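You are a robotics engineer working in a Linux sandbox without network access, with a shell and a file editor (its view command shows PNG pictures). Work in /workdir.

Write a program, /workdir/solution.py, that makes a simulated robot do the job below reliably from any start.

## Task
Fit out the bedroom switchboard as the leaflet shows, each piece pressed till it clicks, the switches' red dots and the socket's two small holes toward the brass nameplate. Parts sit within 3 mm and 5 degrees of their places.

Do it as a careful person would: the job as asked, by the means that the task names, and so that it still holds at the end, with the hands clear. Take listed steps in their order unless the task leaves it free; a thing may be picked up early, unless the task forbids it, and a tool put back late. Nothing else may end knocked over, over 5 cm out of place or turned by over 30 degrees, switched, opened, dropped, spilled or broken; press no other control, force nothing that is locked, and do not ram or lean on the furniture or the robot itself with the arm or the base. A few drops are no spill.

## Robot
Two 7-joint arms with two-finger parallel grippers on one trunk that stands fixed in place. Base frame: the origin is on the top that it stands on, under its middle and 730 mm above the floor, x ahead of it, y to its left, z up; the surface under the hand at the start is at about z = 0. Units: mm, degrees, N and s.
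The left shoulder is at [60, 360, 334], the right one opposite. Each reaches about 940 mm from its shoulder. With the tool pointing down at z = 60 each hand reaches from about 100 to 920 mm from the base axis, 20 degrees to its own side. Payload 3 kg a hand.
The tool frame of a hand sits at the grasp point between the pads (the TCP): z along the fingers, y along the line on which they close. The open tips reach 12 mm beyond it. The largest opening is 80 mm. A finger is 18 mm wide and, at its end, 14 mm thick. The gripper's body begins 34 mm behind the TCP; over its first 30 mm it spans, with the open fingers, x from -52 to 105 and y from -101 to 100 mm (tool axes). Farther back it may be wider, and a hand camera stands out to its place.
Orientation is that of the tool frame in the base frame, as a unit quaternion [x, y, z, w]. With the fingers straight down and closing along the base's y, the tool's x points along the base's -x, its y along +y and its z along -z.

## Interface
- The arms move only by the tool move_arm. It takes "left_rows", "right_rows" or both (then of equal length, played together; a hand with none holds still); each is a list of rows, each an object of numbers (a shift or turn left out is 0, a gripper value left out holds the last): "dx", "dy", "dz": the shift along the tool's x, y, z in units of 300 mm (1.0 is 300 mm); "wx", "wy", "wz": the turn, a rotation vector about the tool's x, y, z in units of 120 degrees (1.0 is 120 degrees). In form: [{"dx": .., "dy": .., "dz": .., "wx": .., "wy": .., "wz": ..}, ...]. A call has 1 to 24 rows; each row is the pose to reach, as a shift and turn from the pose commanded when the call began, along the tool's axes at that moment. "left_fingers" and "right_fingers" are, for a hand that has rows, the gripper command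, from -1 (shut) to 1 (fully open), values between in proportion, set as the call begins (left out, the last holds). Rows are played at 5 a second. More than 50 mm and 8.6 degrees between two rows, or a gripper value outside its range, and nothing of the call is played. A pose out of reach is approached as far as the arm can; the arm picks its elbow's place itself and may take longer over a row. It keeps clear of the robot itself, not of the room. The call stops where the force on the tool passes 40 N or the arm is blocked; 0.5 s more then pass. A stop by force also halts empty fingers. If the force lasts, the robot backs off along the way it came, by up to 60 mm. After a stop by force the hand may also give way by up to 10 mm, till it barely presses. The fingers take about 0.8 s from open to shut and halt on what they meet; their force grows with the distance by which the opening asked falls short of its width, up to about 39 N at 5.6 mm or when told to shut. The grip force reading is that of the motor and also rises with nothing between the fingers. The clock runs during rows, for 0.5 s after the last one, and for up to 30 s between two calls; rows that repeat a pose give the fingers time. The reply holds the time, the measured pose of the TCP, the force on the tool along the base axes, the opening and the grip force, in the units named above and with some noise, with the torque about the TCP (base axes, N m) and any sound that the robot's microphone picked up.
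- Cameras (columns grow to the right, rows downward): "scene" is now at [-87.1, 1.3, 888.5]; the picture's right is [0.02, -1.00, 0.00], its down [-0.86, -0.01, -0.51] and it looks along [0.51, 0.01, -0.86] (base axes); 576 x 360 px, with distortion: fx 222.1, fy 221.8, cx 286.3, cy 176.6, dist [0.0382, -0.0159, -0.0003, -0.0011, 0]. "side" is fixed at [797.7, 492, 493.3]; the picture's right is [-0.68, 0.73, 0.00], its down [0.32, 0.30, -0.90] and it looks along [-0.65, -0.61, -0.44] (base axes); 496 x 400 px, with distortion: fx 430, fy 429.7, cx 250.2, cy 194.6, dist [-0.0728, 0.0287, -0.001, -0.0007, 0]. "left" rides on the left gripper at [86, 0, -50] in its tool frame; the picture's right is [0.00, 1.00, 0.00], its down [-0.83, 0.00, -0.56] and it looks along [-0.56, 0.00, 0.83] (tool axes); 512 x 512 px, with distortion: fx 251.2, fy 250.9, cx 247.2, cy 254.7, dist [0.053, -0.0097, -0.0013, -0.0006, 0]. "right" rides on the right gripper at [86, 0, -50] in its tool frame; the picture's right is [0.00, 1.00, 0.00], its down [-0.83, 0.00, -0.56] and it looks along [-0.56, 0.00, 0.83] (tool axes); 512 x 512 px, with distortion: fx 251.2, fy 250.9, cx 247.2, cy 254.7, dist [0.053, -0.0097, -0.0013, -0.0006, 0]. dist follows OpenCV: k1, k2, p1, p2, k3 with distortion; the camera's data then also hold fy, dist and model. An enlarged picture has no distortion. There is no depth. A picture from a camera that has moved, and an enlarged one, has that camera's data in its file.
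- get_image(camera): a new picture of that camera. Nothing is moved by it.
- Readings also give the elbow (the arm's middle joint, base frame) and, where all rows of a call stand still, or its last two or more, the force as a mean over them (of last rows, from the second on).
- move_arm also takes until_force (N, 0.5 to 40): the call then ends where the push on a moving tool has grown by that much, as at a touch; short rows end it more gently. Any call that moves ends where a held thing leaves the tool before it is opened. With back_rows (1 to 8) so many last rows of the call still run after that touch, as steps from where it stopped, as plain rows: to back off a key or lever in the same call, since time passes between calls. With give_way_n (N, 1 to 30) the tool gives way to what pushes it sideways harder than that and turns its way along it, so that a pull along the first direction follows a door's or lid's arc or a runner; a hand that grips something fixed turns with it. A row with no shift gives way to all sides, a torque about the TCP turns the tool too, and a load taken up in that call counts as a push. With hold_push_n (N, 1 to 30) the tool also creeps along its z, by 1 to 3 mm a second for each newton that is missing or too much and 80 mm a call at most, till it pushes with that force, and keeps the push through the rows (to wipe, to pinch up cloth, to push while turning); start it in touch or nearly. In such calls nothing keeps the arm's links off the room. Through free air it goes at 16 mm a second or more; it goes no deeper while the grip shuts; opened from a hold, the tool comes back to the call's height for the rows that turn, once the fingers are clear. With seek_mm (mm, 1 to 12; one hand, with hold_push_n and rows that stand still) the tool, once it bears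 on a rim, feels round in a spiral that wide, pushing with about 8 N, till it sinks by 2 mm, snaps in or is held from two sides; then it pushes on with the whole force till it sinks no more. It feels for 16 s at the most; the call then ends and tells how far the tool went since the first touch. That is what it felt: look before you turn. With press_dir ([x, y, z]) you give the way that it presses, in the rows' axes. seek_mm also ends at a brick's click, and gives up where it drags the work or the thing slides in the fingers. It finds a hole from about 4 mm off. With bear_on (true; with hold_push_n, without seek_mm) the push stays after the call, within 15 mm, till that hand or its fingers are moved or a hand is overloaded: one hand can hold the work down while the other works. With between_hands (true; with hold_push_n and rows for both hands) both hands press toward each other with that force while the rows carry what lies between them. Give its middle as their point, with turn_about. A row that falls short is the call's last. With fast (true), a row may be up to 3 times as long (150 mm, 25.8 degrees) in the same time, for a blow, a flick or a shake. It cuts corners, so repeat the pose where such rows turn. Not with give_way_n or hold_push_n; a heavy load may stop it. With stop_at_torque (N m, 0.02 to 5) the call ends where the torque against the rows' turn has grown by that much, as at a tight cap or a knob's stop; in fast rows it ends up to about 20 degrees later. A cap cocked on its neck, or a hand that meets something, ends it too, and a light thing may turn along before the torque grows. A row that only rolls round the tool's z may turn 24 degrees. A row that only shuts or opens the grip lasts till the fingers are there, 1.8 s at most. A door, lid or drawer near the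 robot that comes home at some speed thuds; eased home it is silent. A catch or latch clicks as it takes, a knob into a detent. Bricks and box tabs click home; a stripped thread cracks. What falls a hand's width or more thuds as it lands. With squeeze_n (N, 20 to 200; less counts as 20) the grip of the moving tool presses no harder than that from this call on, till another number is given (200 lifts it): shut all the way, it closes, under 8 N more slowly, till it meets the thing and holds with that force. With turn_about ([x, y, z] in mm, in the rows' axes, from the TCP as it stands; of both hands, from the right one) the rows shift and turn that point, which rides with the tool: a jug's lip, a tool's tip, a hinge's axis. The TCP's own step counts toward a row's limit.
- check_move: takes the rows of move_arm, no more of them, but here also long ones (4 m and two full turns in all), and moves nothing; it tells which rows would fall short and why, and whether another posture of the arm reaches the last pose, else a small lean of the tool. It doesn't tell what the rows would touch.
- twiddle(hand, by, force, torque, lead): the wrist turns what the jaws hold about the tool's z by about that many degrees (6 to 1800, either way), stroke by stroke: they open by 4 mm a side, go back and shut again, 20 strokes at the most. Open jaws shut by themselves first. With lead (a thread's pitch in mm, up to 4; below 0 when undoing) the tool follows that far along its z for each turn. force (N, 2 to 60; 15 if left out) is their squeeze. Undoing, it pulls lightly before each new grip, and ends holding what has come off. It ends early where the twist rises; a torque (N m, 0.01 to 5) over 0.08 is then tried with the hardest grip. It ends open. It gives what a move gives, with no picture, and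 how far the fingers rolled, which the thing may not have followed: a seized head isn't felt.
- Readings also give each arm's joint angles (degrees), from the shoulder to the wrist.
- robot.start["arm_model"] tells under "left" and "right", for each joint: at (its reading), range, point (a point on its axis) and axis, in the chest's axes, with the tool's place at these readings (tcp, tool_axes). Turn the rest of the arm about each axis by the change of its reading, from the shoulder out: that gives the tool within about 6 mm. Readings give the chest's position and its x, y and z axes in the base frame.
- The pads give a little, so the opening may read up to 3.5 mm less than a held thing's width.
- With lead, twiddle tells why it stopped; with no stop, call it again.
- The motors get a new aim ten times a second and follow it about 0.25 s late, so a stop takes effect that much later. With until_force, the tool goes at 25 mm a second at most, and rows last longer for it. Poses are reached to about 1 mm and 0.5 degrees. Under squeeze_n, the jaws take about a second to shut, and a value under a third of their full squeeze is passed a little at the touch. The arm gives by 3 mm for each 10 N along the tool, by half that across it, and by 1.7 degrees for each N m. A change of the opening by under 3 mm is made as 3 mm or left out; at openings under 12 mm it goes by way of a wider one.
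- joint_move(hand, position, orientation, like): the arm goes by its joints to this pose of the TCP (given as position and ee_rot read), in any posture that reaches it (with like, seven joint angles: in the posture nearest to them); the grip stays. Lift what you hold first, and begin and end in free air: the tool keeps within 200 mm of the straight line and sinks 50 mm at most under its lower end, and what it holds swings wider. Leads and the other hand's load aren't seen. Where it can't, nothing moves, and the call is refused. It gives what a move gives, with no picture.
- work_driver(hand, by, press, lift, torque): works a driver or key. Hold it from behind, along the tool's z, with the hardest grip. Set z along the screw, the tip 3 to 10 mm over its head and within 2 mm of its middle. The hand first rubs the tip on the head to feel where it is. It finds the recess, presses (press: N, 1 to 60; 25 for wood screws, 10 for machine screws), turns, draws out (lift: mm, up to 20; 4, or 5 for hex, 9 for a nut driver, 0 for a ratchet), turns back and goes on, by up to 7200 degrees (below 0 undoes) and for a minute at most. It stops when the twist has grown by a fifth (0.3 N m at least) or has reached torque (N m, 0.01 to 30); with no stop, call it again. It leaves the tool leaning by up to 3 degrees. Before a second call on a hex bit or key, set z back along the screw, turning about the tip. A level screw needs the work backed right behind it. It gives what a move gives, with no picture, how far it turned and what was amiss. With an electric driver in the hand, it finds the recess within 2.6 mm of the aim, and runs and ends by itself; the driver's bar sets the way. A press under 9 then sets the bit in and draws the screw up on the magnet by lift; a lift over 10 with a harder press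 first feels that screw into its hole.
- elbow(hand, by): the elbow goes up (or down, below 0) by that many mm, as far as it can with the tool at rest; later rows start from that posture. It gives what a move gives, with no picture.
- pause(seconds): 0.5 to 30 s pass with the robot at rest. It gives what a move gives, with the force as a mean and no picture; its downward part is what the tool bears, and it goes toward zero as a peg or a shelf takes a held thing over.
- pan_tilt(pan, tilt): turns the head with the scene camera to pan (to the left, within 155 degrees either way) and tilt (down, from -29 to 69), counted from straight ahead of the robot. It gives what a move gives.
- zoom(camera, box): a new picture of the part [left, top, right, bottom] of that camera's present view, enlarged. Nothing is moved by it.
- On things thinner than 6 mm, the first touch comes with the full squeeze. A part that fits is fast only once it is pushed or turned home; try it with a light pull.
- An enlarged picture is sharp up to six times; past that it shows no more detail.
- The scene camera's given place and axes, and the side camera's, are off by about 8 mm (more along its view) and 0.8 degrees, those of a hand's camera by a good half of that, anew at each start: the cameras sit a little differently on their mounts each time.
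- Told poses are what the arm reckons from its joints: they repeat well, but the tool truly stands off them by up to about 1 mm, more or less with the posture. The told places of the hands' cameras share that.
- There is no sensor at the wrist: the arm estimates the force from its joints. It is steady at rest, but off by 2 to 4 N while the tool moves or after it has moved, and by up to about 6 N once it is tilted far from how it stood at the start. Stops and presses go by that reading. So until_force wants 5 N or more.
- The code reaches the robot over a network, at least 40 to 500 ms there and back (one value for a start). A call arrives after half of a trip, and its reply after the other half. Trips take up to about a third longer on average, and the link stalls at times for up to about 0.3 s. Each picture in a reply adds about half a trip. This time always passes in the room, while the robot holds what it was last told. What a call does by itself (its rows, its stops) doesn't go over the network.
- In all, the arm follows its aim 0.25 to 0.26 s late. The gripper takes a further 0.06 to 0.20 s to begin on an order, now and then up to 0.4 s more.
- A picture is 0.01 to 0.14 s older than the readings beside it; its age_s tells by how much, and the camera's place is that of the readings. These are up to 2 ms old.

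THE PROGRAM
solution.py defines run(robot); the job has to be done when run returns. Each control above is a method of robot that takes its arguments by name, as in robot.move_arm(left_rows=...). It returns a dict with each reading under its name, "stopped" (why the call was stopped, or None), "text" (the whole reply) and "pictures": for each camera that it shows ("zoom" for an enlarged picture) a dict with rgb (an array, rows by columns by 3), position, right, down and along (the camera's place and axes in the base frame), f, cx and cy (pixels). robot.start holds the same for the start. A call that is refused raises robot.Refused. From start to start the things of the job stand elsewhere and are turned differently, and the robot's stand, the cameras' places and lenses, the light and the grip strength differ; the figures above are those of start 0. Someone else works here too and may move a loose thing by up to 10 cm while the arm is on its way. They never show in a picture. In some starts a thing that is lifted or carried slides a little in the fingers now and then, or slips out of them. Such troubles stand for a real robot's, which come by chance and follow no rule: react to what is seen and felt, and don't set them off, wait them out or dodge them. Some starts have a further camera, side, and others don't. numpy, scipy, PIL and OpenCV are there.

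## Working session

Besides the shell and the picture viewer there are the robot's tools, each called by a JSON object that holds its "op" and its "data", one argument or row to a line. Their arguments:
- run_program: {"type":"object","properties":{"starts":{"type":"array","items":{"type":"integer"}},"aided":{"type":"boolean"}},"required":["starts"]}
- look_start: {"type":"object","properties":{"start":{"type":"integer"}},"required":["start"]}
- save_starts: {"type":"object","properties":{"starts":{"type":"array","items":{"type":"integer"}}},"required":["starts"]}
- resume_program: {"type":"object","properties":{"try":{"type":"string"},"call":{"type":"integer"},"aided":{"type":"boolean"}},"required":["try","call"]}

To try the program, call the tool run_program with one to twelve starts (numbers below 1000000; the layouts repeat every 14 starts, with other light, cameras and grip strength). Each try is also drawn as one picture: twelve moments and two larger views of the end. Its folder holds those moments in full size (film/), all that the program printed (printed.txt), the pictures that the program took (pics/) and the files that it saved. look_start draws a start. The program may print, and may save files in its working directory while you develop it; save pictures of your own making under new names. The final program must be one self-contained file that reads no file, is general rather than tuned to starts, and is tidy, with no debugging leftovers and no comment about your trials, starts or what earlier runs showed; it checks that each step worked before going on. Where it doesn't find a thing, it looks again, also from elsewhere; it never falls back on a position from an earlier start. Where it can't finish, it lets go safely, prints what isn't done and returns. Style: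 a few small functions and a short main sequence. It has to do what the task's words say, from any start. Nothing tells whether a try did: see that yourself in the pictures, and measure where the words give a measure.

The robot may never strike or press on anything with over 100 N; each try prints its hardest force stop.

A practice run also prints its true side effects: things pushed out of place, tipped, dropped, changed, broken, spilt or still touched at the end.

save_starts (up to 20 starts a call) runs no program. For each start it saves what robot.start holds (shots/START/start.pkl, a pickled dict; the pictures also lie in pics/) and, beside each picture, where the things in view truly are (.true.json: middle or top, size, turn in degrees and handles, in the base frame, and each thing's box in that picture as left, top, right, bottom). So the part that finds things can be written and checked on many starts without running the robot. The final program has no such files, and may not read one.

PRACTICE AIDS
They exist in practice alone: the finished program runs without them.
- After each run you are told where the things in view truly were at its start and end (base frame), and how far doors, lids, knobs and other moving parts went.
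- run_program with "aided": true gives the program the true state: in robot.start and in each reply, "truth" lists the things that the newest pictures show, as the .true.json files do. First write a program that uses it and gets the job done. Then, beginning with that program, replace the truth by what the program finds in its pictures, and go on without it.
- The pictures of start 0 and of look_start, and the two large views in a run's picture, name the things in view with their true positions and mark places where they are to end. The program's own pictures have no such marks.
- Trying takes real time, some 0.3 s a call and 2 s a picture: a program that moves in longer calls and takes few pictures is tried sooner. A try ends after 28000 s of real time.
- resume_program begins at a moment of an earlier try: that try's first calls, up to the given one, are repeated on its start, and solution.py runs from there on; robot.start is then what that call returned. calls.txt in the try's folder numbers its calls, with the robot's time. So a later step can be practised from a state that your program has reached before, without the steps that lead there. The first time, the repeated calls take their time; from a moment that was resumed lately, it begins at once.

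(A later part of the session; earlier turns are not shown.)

```bash
cd /workdir; ls; ls runs | tail -20; wc -l src/*.py; cat src/a_geometry.py src/b_models.py
```

```text
dev
pics
runs
shots
solution.py
src
start0
010_start10
010_start6
011_start1
012_start1
013_start0
014_start0
015_start0
016_start0
017_start15
017_start16
017_start17
017_start18
017_start19
017_start20
017_start21
017_start22
017_start23
017_start24
017_start25
017_start26
   65 src/a_geometry.py
   95 src/b_models.py
  236 src/c_vision.py
  165 src/d_arm.py
  132 src/e_plan.py
  337 src/f_job.py
 1030 total
"""Fit out the bedroom switchboard as its leaflet shows.

Every thing is a set of convex shapes whose outline is fitted to the edges in the
hand cameras' pictures. A piece goes straight to its seat where one hand reaches
both, else by way of a free spot on the table. Lengths are in mm, angles in degrees.
"""
from copy import copy
from dataclasses import dataclass
from heapq import heappop, heappush
from itertools import count, product

import cv2
import numpy as np
from numpy.linalg import inv, norm
from scipy.optimize import least_squares
from scipy.spatial import ConvexHull
from scipy.spatial.transform import Rotation


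class Setback(Exception):
    """A step did not work out; it may be tried again after a new look."""


# ---------------------------------------------------------------- poses (4 x 4)

def rigid(rotation, position):
    T = np.eye(4)
    T[:3, :3], T[:3, 3] = rotation.as_matrix(), position
    return T


def pose(x=0, y=0, z=0, yaw=0, pitch=0):
    return rigid(Rotation.from_euler("ZY", [yaw, pitch], degrees=True), (x, y, z))


def hand_pose(x, y, z, yaw, lean=0):
    """Fingers down; a lean points them toward the side that the camera is on."""
    return pose(x, y, z, yaw, 180 + lean)


def twist(v):
    return rigid(Rotation.from_rotvec(v[3:6], degrees=True), v[:3])


def untwist(T):
    return np.r_[T[:3, 3], Rotation.from_matrix(T[:3, :3]).as_rotvec(degrees=True)]


def apply(T, points):
    return np.asarray(points, float) @ T[:3, :3].T + T[:3, 3]


def raised(T, dz):
    return pose(z=dz) @ T


def heading(T):
    return np.degrees(np.arctan2(-T[0, 1], T[1, 1]))


def near(A, B, mm, degrees):
    gap = untwist(inv(A) @ B)
    return norm(gap[:3]) <= mm and norm(gap[3:]) <= degrees


# ---------------------------------------------------------------- the things

WHITE, GREY, BLACK = (225, 225, 225), (120, 120, 138), (22, 23, 26)
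RED, YELLOW, BRASS = (210, 32, 32), (222, 188, 45), (175, 135, 45)
CREAM, SHADE, COAL = (226, 223, 203), (108, 106, 94), (48, 48, 56)
BROWN, MAHOGANY, GREEN = (118, 80, 46), (66, 32, 30), (30, 135, 50)
MAT, WOOD = (68, 122, 98), (128, 85, 58)


@dataclass(eq=False)
class Shape:
    """A convex solid or a flat patch."""
    points: np.ndarray
    colour: tuple
    shade: int = 0          # +1: brighter than what lies round it, -1: darker
    weight: float = 1.0     # how far its outline is trusted
    mark: bool = False      # tells its thing from others, so it has to be seen

    def __post_init__(self):
        flat = np.linalg.matrix_rank(self.points - self.points[0], 1e-3) < 3
        self.planes = None if flat else np.unique(ConvexHull(self.points).equations.round(4), axis=0)

    def moved(self, T):
        return Shape(apply(T, self.points), self.colour, self.shade, self.weight)


def block(width, depth, low, high, x=0, y=0, radius=0):
    corners = np.array(list(product((-1, 1), repeat=3)))[:, None]
    ball = np.array([d for d in product(range(3), repeat=3) if 1 in d], float)
    ball = radius * ball / norm(ball, axis=1)[:, None] if radius else np.zeros((1, 3))
    half = np.array([width, depth, high - low]) / 2 - radius
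    return (corners * (half + ball)).reshape(-1, 3) + (x, y, (low + high) / 2)


def lathe(*rings, x=0, y=0):
    a = np.linspace(0, 2 * np.pi, 24, endpoint=False)
    return np.vstack([np.c_[x + r * np.cos(a), y + r * np.sin(a), 0 * a + z] for r, z in rings])


def module(width, colour, *features, radius=1):
    body = np.vstack([block(width - 3.6, 38.7, 3, 20), block(width - 5.6, 36.7, 0, 0)])
    flange = Shape(block(width, 45, 20, 32, radius=radius), colour, int(colour == WHITE), mark=True)
    return [Shape(body, BLACK, -1), flange, *features]


def frame_bar(width, depth, x, y):
    """One of the cover frame's four bars, which shows best by its top."""
    return [Shape(block(width, depth, 0, 9, x, y), BROWN, weight=0),
            Shape(block(width, depth, 9, 9, x, y), BROWN, mark=True)]


ROCKER = np.vstack([block(18, 0, 32, 36.4, y=-16.9), block(18, 0, 32, 32.9, y=16.9)])
DOT = apply(pose(0, -11.4, 37.1, 90, 6), lathe((3.55, 0), (3.55, -0.7)))
SHAPES = {
    "socket": module(45.2, WHITE, *[Shape(lathe((r, 32), x=x, y=y), SHADE, -1, mark=True)
                                    for r, x, y in ((3, -9.5, -9), (3, 9.5, -9), (4, 0, 12.5))], radius=0),
    "regulator": module(45.2, GREY, Shape(lathe((2.95, 32), (2.95, 41), (2.1, 42)), BRASS, mark=True)),
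    "indicator": module(22.3, WHITE, Shape(block(13.8, 25.8, 32, 34.8, radius=0.5), RED, -1, mark=True)),
    "bell": module(22.3, GREY, Shape(lathe((8, 32), (8, 34.6), (7, 35.5)), YELLOW, mark=True)),
    "switch": module(22.3, WHITE, Shape(ROCKER, WHITE, weight=0), Shape(DOT, RED, -1, mark=True)),
    "frame": [*frame_bar(208.4, 6.5, 0, -26.75), *frame_bar(208.4, 6.5, 0, 26.75),
              *frame_bar(20.8, 60, -114.6, 0), *frame_bar(20.8, 60, 114.6, 0)],
    "knob": [Shape(lathe((14.9, 0), (14.9, 14), (10, 17)), COAL, -1, mark=True)],
    "light": [*[Shape(lathe((1.5, 0), (2.45, 2), (2.45, 15), x=x), BRASS, weight=0.3) for x in (-9.5, 9.5)],
              Shape(block(36.2, 24.2, 15, 37, radius=3.1), WHITE, 1, mark=True),
              Shape(lathe((7.5, 37), (13.3, 52), (13, 59.5), (5, 67)), GREEN, weight=0.5, mark=True)],
}

ALIKE = {"socket": (0, 90, 180, 270), "regulator": (0, 90), "switch": (0, 180)}   # turns easily mistaken
SAME = {"socket": (0,), "switch": (0,), "knob": range(0, 360, 30)}                # turns that fit (else 0, 180)
STAND = {"frame": 8, "light": 3}                                                  # how high their holders lift them
ENTRY = {"frame": 12, "knob": 10, "light": 15}                                    # how deep they go in (else 20)

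# The leaflet's steps: what goes where on the board (x along it, -y toward the nameplate).
STEPS = [("socket", pose(-34.5, 0, 32)), ("regulator", pose(80.5, 0, 32)),
         ("indicator", pose(-92, 0, 32)), ("bell", pose(23, 0, 32)),
         ("switch", pose(-69, 0, 32)), ("switch", pose(0, 0, 32)), ("switch", pose(46, 0, 32)),
         ("frame", pose(0, 0, 52)), ("knob", pose(80.5, 0, 64)), ("light", pose(-34.5, -9, 49))]


def board_shapes(done):
    """The switchboard with its first few pieces in place."""
    shapes = [Shape(block(290, 110, 0, 18), MAHOGANY, weight=0),
              Shape(block(70, 14, 18.8, 18.8, y=-42.5), YELLOW, 1),
              Shape(block(250, 60, 18, 52), CREAM, 1)]
    for kind, seat in STEPS[done:7]:
        width = np.ptp(SHAPES[kind][0].points[:, 0]) + 1
        shapes.append(Shape(block(width, 39.7, 52, 52, x=seat[0, 3]), SHADE, -1))
    return shapes + [shape.moved(seat) for kind, seat in STEPS[:done] for shape in SHAPES[kind]]


def cloud(shapes, T=np.eye(4)):
    return apply(T, np.vstack([shape.points for shape in shapes]))
```

```bash
cd /workdir; cat src/c_vision.py src/d_arm.py
```

```text
# ---------------------------------------------------------------- seeing

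def camera_pose(picture):
    axes = np.c_[picture["right"], picture["down"], picture["along"]]
    return rigid(Rotation.from_matrix(axes), picture["position"])


def tone(rgb):
    return np.sqrt(np.float32(rgb) / 255)


class View:
    """An undistorted picture, its camera, and the solids in the way (base frame)."""

    def __init__(self, picture, mount, fingers):
        self.image = cv2.GaussianBlur(tone(picture["rgb"]), (0, 0), 1.0)
        self.f, self.centre = picture["f"], np.array([picture["cx"], picture["cy"]])
        self.told = camera_pose(picture)
        self.camera = self.told @ mount
        self.fingers, self.blockers = fingers, list(fingers)

    def pixels(self, points, camera=None):
        seen = apply(inv(self.camera if camera is None else camera), points)
        return self.f * seen[..., :2] / np.maximum(seen[..., 2:], 5) + self.centre

    def on_level(self, pixel, z):
        ray = self.camera[:3, :3] @ np.r_[(pixel - self.centre) / self.f, 1]
        return self.camera[:3, 3] + ray * (z - self.camera[2, 3]) / ray[2]

    def sample(self, pixels):
        return cv2.remap(self.image, np.float32(pixels), None, cv2.INTER_LINEAR, borderMode=cv2.BORDER_REPLICATE)

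    def inside(self, pixels):
        return ((pixels > 6) & (pixels < np.array(self.image.shape[1::-1]) - 7)).all(-1)


def hidden(points, eye, planes):
    """Which of the points lie behind the convex solid, seen from the eye?"""
    ends = points + (eye - points) / norm(eye - points, axis=1)[:, None]
    a = planes[:, :3] @ eye + planes[:, 3] - 0.25
    b = ends @ planes[:, :3].T + planes[:, 3] - 0.25
    t = a / np.where(a == b, 1e-9, a - b)
    return np.where(a >= b, t, 0).max(1).clip(0) < np.where(a < b, t, 1).min(1).clip(max=1)


def rim(view, shape, T):
    """Evenly spaced points (thing's frame) on a shape's outline, with their outward normals."""
    ahead = apply(inv(view.camera) @ T, shape.points)[:, 2] - 15
    if ahead.max() < 5:
        return np.zeros((0, 3)), np.zeros((0, 2))
    a, b = np.nonzero((ahead[:, None] > 0) & (ahead < 0))
    t = (ahead[a] / (ahead[a] - ahead[b]))[:, None]
    points = np.vstack([shape.points[ahead > 0], shape.points[a] * (1 - t) + shape.points[b] * t])
    corners, depth = view.pixels(apply(T, points)), apply(inv(view.camera) @ T, points)[:, 2]
    a = cv2.convexHull(np.float32(corners), returnPoints=False)[:, 0]
    b = np.roll(a, -1)
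    side = corners[b] - corners[a]
    length = norm(side, axis=1) + 1e-9
    run = np.r_[0, np.cumsum(length)]
    number = int(np.clip(run[-1] / 7, 16, 1500))
    along = (np.arange(number) + 0.5) * run[-1] / number
    k = np.searchsorted(run, along) - 1
    t = (along - run[k]) / length[k]
    t = (t * depth[a[k]] / (t * depth[a[k]] + (1 - t) * depth[b[k]]))[:, None]
    return points[a[k]] * (1 - t) + points[b[k]] * t, side[k, ::-1] * (1, -1) / length[k, None]


def outline(view, shapes, T):
    """The visible outline: points (thing's frame), normals in the picture, and whose they are."""
    rims = [(*rim(view, shape, T), k) for k, shape in enumerate(shapes) if shape.weight]
    points, normals = (np.vstack([r[i] for r in rims]) for i in (0, 1))
    owner = np.concatenate([np.full(len(r[0]), r[2]) for r in rims])
    eye = view.camera[:3, 3]
    seen = view.inside(view.pixels(apply(T, points)))
    for k, shape in enumerate(shapes):
        if shape.planes is not None:
            test = seen & (owner != k)
            seen[test] = ~hidden(points[test], apply(inv(T), eye), shape.planes)
    for shape in view.blockers:
        if shape.planes is not None:
            seen[seen] = ~hidden(apply(T, points[seen]), eye, shape.planes)
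    return points[seen], normals[seen], owner[seen]


@dataclass
class Match:
    """Points of an outline and the picture's edges next to them."""
    points: np.ndarray
    normals: np.ndarray
    owner: np.ndarray
    edges: np.ndarray
    weight: np.ndarray
    scale: float            # pixels per mm

    def gaps(self, view, T, camera=None):
        return ((view.pixels(apply(T, self.points), camera) - self.edges) * self.normals).sum(1) / self.scale


def match(view, shapes, T, reach):
    """Find the best edge within `reach` mm across each point of the outline."""
    points, normals, owner = outline(view, shapes, T)
    if len(points) < 12:
        raise Setback("too little of the thing is in view")
    pixels = view.pixels(apply(T, points))
    scale = view.f / np.median(apply(inv(view.camera) @ T, points)[:, 2])
    span = max(3, int(reach * scale))
    steps = np.arange(-span - 2, span + 3)
    lines = pixels[:, None] + steps[:, None] * normals[:, None]
    profile = sum(view.sample(lines + k * normals[:, None, ::-1] * (1, -1)) for k in (-2, 0, 2)) / 3
    slope = profile[:, 2:] - profile[:, :-2]
    strength = norm(slope, axis=2)
    strength[np.array([s.shade for s in shapes])[owner, None] * slope.sum(2) > 0] *= 0.2
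    before, at, after = strength[:, :-2], strength[:, 1:-1], strength[:, 2:]
    merit = (at >= np.maximum(np.maximum(before, after), 0.02)) * at / (at + 0.06)
    best = np.arange(len(points)), (merit * np.exp(-(steps[2:-2] / span) ** 2)).argmax(1)
    shift = (before - after)[best] / (2 * (before - 2 * at + after)[best] - 1e-9)
    edges = pixels + (steps[2:-2][best[1]] + shift.clip(-0.5, 0.5))[:, None] * normals
    weight = merit[best] * np.array([s.weight for s in shapes])[owner]
    return Match(points, normals, owner, edges, weight, scale)


def tint_gap(seen, colour):
    """How far a seen tone is from a paint's hue, allowing for glare."""
    paints = tone([np.add(colour, glare * np.subtract(255, colour)) for glare in (0, 0.15, 0.3, 0.5)])
    return norm(seen / norm(seen) - paints / norm(paints, axis=1)[:, None], axis=1).min()


def support(view, shapes, T):
    """From 0 to 1: how well the picture bears out the thing, each of its marks included."""
    m = match(view, shapes, T, 1.5)
    good = (m.weight > 0) & (abs(m.gaps(view, T)) < max(0.5, 1.2 / m.scale))
    inner = view.sample((m.edges - max(2, 1.3 * m.scale) * m.normals)[None])[0]
    scores = [good.mean()]
    for k, shape in enumerate(shapes):
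        own = m.owner == k
        if shape.mark and own.sum() >= 8:
            scores += [good[own].mean() + 0.2, 1.6 - 5 * tint_gap(np.median(inner[own], axis=0), shape.colour)]
    return min(scores)


def refine(view, shapes, guess, slack, axes, start):
    """Shift and turn the guess, by about `slack` along and about `axes`, till its outline meets the edges."""
    def moved(x):
        return axes @ twist(x * slack) @ inv(axes) @ guess

    x = start / slack
    for reach in np.geomspace(np.clip(slack[:3].max(), 1.5, 4), 0.8, 6):
        m = match(view, shapes, moved(x), reach)
        gaps = m.gaps(view, moved(x))
        rates = np.array([m.gaps(view, moved(x + 0.01 * unit)) - gaps for unit in np.eye(6)]) / 0.01
        step = np.zeros(6)
        for tolerance in reach / np.array([1, 2, 3, 4]):
            weight = m.weight ** 2 / (1 + ((gaps + step @ rates) / tolerance) ** 2)
            weight *= (1500 * m.scale / view.f) ** 2 / (weight.sum() + 1e-9)
            step = -np.linalg.solve(rates * weight @ rates.T + np.eye(6), rates * weight @ gaps + x)
        x = x + step
    return moved(x)


def fit(view, shapes, guess, slack, axes=None):
    """The best supported pose near the guess, and its support."""
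    slack = np.array(slack, float)
    axes = pose(*apply(guess, cloud(shapes).mean(0))) if axes is None else axes
    ladders = [5 * np.arange(-(size // 5), size // 5 + 1) for size in slack]
    best = guess, 0.0
    for start in sorted(product(*ladders), key=lambda start: norm(start / slack))[:49]:
        try:
            T = refine(view, shapes, guess, slack, axes, np.array(start))
            best = max(best, (T, support(view, shapes, T)), key=lambda found: found[1])
        except Setback:
            continue
        if best[1] > 0.88:
            break
    return best


def best_fit(view, shapes, guesses, turns, slack):
    """The best of the fits from several guesses, each tried at several turns."""
    best = None, -1
    for guess, turn in product(guesses, turns):
        best = max(best, fit(view, shapes, guess @ pose(yaw=turn), slack), key=lambda found: found[1])
        if best[1] > 0.93:
            break
    return best


def traits(image):
    """Mostly hue, which shadows leave alone, and a little brightness."""
    length = norm(image, axis=2, keepdims=True) + 0.05
    return np.float32(np.dstack([image / length, 0.2 * length]))


def sketch(view, shapes, T, middle, ground, shrink):
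    """The thing as it would look round that pixel on a rim of ground, and the mask of what is drawn."""
    corners = [(view.pixels(apply(T, shape.points)) - middle) / shrink for shape in shapes]
    half = abs(np.vstack(corners)).max(0).astype(int) + 4
    size = 2 * half + 1
    paint, mask = np.full((*3 * size[::-1], 3), ground, np.uint8), np.zeros(size[::-1], np.uint8)
    heights = [apply(T, shape.points)[:, 2] for shape in shapes]
    for k in np.argsort([z.max() for z in heights], kind="stable"):
        spots, top = np.int32(3 * (corners[k] + half + 0.5)), heights[k] >= heights[k].max() - 6
        cv2.fillConvexPoly(mask, cv2.convexHull(spots // 3), 1)
        cv2.fillConvexPoly(paint, cv2.convexHull(spots), np.multiply(shapes[k].colour, 0.55))
        cv2.fillConvexPoly(paint, cv2.convexHull(spots[top]), shapes[k].colour)
    paint = cv2.GaussianBlur(cv2.resize(tone(paint), size, interpolation=cv2.INTER_AREA), (0, 0), 0.6)
    return traits(paint), np.float32(cv2.dilate(mask, np.ones((5, 5), np.uint8)))


def sightings(view, shapes, rest, ground, number, span):
    """The likeliest poses, with their scores, of a thing that lies as `rest` somewhere in the view."""
    points = cloud(shapes, rest)
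    middle = points.min(0) + np.ptp(points, axis=0) * (0.5, 0.5, 0.85)
    shrink, step = (4, 4) if np.ptp(points) > 150 else (2, 15)
    image = traits(cv2.resize(view.image, None, fx=1 / shrink, fy=1 / shrink, interpolation=cv2.INTER_AREA))
    pad, tile = 150, 128 // shrink
    scores, yaws = np.full(image.shape[:2], -1.0), np.zeros(image.shape[:2])
    image = cv2.copyMakeBorder(image, pad, pad, pad, pad, cv2.BORDER_REPLICATE)

    def placed(pixel, yaw):
        return pose(*view.on_level(pixel, middle[2]), yaw) @ pose(*-middle) @ rest

    for row, column, yaw in product(range(0, len(scores), tile), range(0, len(scores.T), tile), range(0, span, step)):
        pixel = shrink * (np.array([column, row]) + tile / 2)
        paint, mask = sketch(view, shapes, placed(pixel, yaw), pixel, ground, shrink)
        best = scores[row:row + tile, column:column + tile]
        top, left = np.array([row, column]) + pad - np.array(mask.shape) // 2
        crop = image[top:top + len(mask) + len(best) - 1, left:left + len(mask.T) + len(best.T) - 1]
        score = np.nan_to_num(cv2.matchTemplate(crop, paint, cv2.TM_CCOEFF_NORMED, mask=mask), posinf=0, neginf=0)
        yaws[row:row + tile, column:column + tile][score > best] = yaw
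        np.maximum(best, score, out=best)
    found = []
    for _ in range(number):
        row, column = np.unravel_index(scores.argmax(), scores.shape)
        found.append((scores[row, column], placed(shrink * np.array([column + 0.5, row + 0.5]) - 0.5, yaws[row, column])))
        cv2.circle(scores, (int(column), int(row)), 9, -1, -1)
    return found
# ---------------------------------------------------------------- the arms

TRAVEL = 135                            # height of the grasp point on its way across the table
CAMERA = (86, 0, -50)                   # a hand camera's place in the tool's frame
PARKED = [-59, -22, 0, 154, 0, 49, -29]  # joint angles of an arm that waits at its side


def finger_shapes(opening):
    tips = [block(18, 14, -11, 12, y=side * (opening / 2 + 7.5)) for side in (-1, 1)]
    roots = [np.vstack([block(19, 11, -11, -11, y=side * (opening / 2 + 9)),
                        block(22, 22, -45, -45, y=side * (opening / 2 + 20))]) for side in (-1, 1)]
    return [Shape(points, BLACK) for points in tips + roots]


def upright(T):
    """The hand swung to point straight down from where its wrist is at T."""
    shift = -207 * T[:2, 2]
    return hand_pose(*T[:2, 3] + shift, max(T[2, 3], TRAVEL + 0.6 * norm(shift)), heading(T))


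class Arm:
    def __init__(self, robot, side):
        self.robot, self.side, self.sign = robot, side, 1 if side == "left" else -1
        start = robot.start
        self.shoulder = np.add(start["chest position"], start["arm_model"][side]["point"][0])
        self.offset = np.eye(4)                             # from the told tool pose to where the camera puts it
        self.read(start)
        self.aim = self.at                                  # the pose last commanded
        self.lens = start["pictures"][side]
        self.eye = inv(self.at) @ camera_pose(self.lens)    # the camera in the tool's frame
        self.eye[:3, 3] = CAMERA
        self.mount = np.eye(4)                              # how the camera truly sits, from that
        self.fingers = 1.0                                  # the gripper command
        self.parked = self.clicked = self.calibrated = False

    def read(self, reply):
        self.at = self.offset @ rigid(Rotation.from_quat(reply[self.side + "_ee_rot"]), reply[self.side + "_position"])
        self.opening = reply[self.side + "_width"]
        self.force = np.array(reply[self.side + "_contact_force"])

    def play(self, poses, opening=None, **options):
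        """Pass through these poses; True if nothing stopped the hand."""
        if opening is not None:
            self.fingers = float(np.clip(opening / 40 - 1, -1, 1))
        self.parked = False
        for k in range(0, len(poses), 24):
            steps = [untwist(inv(self.aim) @ T) / np.repeat([300, 120], 3) for T in poses[k:k + 24]]
            rows = [dict(zip(("dx", "dy", "dz", "wx", "wy", "wz"), step.tolist())) for step in steps]
            reply = self.robot.move_arm(**{self.side + "_rows": rows, self.side + "_fingers": self.fingers}, **options)
            self.read(reply)
            self.clicked |= any(sound in str(reply.get("heard")) for sound in ("snap", "click"))
            if reply["stopped"] or self.side + " hand out of reach" in reply["text"]:
                self.aim = self.at
                return False
            self.aim = poses[k:k + 24][-1]
        return True

    def glide(self, poses, opening=None, **options):
        """The same with nothing to push against, so that the next move makes up for the arm's sag."""
        free = self.play(poses, opening, **options)
        self.aim = pose(*(self.at - self.aim)[:3, 3]) @ self.aim
        return free

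    def swing(self, T):
        """The hand's heading from its arm's direction, within what the wrist can turn, and that direction."""
        out = T[:2, 3] - self.shoulder[:2]
        bearing = np.degrees(np.arctan2(out[1], out[0]))
        low = -226 if self.sign > 0 else -134
        return (heading(T) - bearing - low) % 360 + low, bearing

    def wrist(self, T):
        """The wrist's centre, from the shoulder."""
        flange = T[:3, 3] - 207 * T[:3, 2] - self.shoulder
        out = flange * (1, 1, 0)
        out -= (out @ T[:3, 2]) * T[:3, 2]
        return flange - 88 * out / norm(out)

    def reaches(self, T):
        """Is the pose within reach, short of where the fingers point along the forearm?"""
        wrist = self.wrist(T)
        far = norm(wrist[:2])
        outward = np.degrees(np.arcsin(T[:2, 2] @ wrist[:2] / far))
        return (far > 222 and norm(wrist) < 690 and outward < max(2, 0.13 * (far - 330))
                and -190 < self.sign * self.swing(T)[0] < 100)

    def path(self, A, B, step=40):
        """Poses from A to B that keep the wrist off the shoulder and within its turn."""
        turn = sum(self.swing(B)) - sum(self.swing(A))
        rest = untwist(inv(A) @ pose(yaw=-turn) @ B)[3:]

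        def on_way(t):
            T = pose(yaw=t * turn) @ A @ twist(np.r_[0, 0, 0, t * rest])
            T[:3, 3] = (1 - t) * A[:3, 3] + t * B[:3, 3]
            wrist = self.wrist(T)[:2]
            room = min(norm(self.wrist(A)[:2]), norm(self.wrist(B)[:2]), 230)
            T[:2, 3] += wrist / norm(wrist) * max(0, room - norm(wrist))
            return T

        times = np.linspace(0, 1, 60)
        poses = [on_way(t) for t in times]
        gaps = [untwist(inv(P) @ Q) for P, Q in zip(poses, poses[1:])]
        run = np.cumsum([0] + [max(norm(g[:3]) / step, norm(g[3:]) / 7) for g in gaps])
        marks = np.linspace(0, run[-1], int(run[-1]) + 2)[1:-1]
        return [on_way(t) for t in np.interp(marks, run, times)] + [B]

    def travel(self, T, opening=None):
        """Up, across with the fingers straight down, and down to T."""
        up, over = (raised(P, max(0, TRAVEL - P[2, 3])) for P in (self.aim, T))
        stops = [self.aim, up, upright(up), upright(over), over, T]
        legs = [self.path(A, B) for A, B in zip(stops, stops[1:]) if not near(A, B, 1, 1)]
        if not self.glide(sum(legs, []) + [T], opening) or not near(self.at, T, 12, 3):
            raise Setback(f"the {self.side} hand did not get where it was sent")

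    def feel(self, T, force=8, step=5):
        """Go straight to T, gently; False if the hand met something on the way."""
        return self.glide(self.path(self.aim, T, step) + [T], until_force=force)

    def settle(self, T):
        """Bring the hand to a pose close by, as exactly as it goes."""
        self.glide(self.path(self.aim, T, 4) + [T] * 2)
        for _ in range(4):
            if not near(self.at, T, 0.6, 0.3):
                self.glide([self.aim @ twist(untwist(inv(self.at) @ T) / 2)] * 2)

    def seek(self):
        """Feel round in a small spiral for the hole below."""
        self.glide([self.aim] * 2, hold_push_n=8, seek_mm=3, press_dir=(-self.aim[2, :3]).tolist())

    def park(self):
        """Out to the side; by the joints if the arm has got into a posture that it can't leave otherwise."""
        if self.parked:
            return
        T = hand_pose(self.shoulder[0] + 200, self.shoulder[1] + self.sign * 330, 260, self.sign * 30)
        try:
            self.travel(T)
        except Setback:
            self.play(self.path(self.aim, raised(self.aim, 300 - self.aim[2, 3])))
            self.read(self.robot.joint_move(hand=self.side, position=T[:3, 3].tolist(), like=PARKED,
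                                            orientation=Rotation.from_matrix(T[:3, :3]).as_quat().tolist()))
            self.aim = self.at
        self.parked = True

    def grip(self, opening):
        """Open the fingers that wide, or shut them on something."""
        if not any(self.play([self.aim] * 5, opening) and self.opening > opening - 3 for _ in range(3)):
            raise Setback(f"the {self.side} fingers are hindered")

    def look(self, points=None, margin=8):
        """A picture enlarged on these points (base frame), or all that the camera sees."""
        size = np.array(self.lens["rgb"].shape[1::-1])
        low, high = np.zeros(2), size
        if points is not None:
            seen = apply(inv(self.at @ self.eye @ self.mount), points)
            pixels = self.lens["f"] * seen[:, :2] / seen[:, 2:].clip(20) + (self.lens["cx"], self.lens["cy"])
            pad = margin * self.lens["f"] / max(np.median(seen[:, 2]), 20)
            low, high = (pixels.min(0) - pad).clip(0, size), (pixels.max(0) + pad).clip(0, size)
        side = min(max(*(high - low), 86), *size)
        corner = ((low + high - side) / 2).clip(0, size - side)
        reply = self.robot.zoom(camera=self.side, box=np.r_[corner, corner + side].tolist())
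        picture = reply["pictures"]["zoom"]
        shift = pose(*picture["position"] - apply(self.at, CAMERA))
        self.offset, self.at, self.aim = shift @ self.offset, shift @ self.at, shift @ self.aim
        return View(picture, self.mount, [s.moved(self.at) for s in finger_shapes(self.opening)])
```

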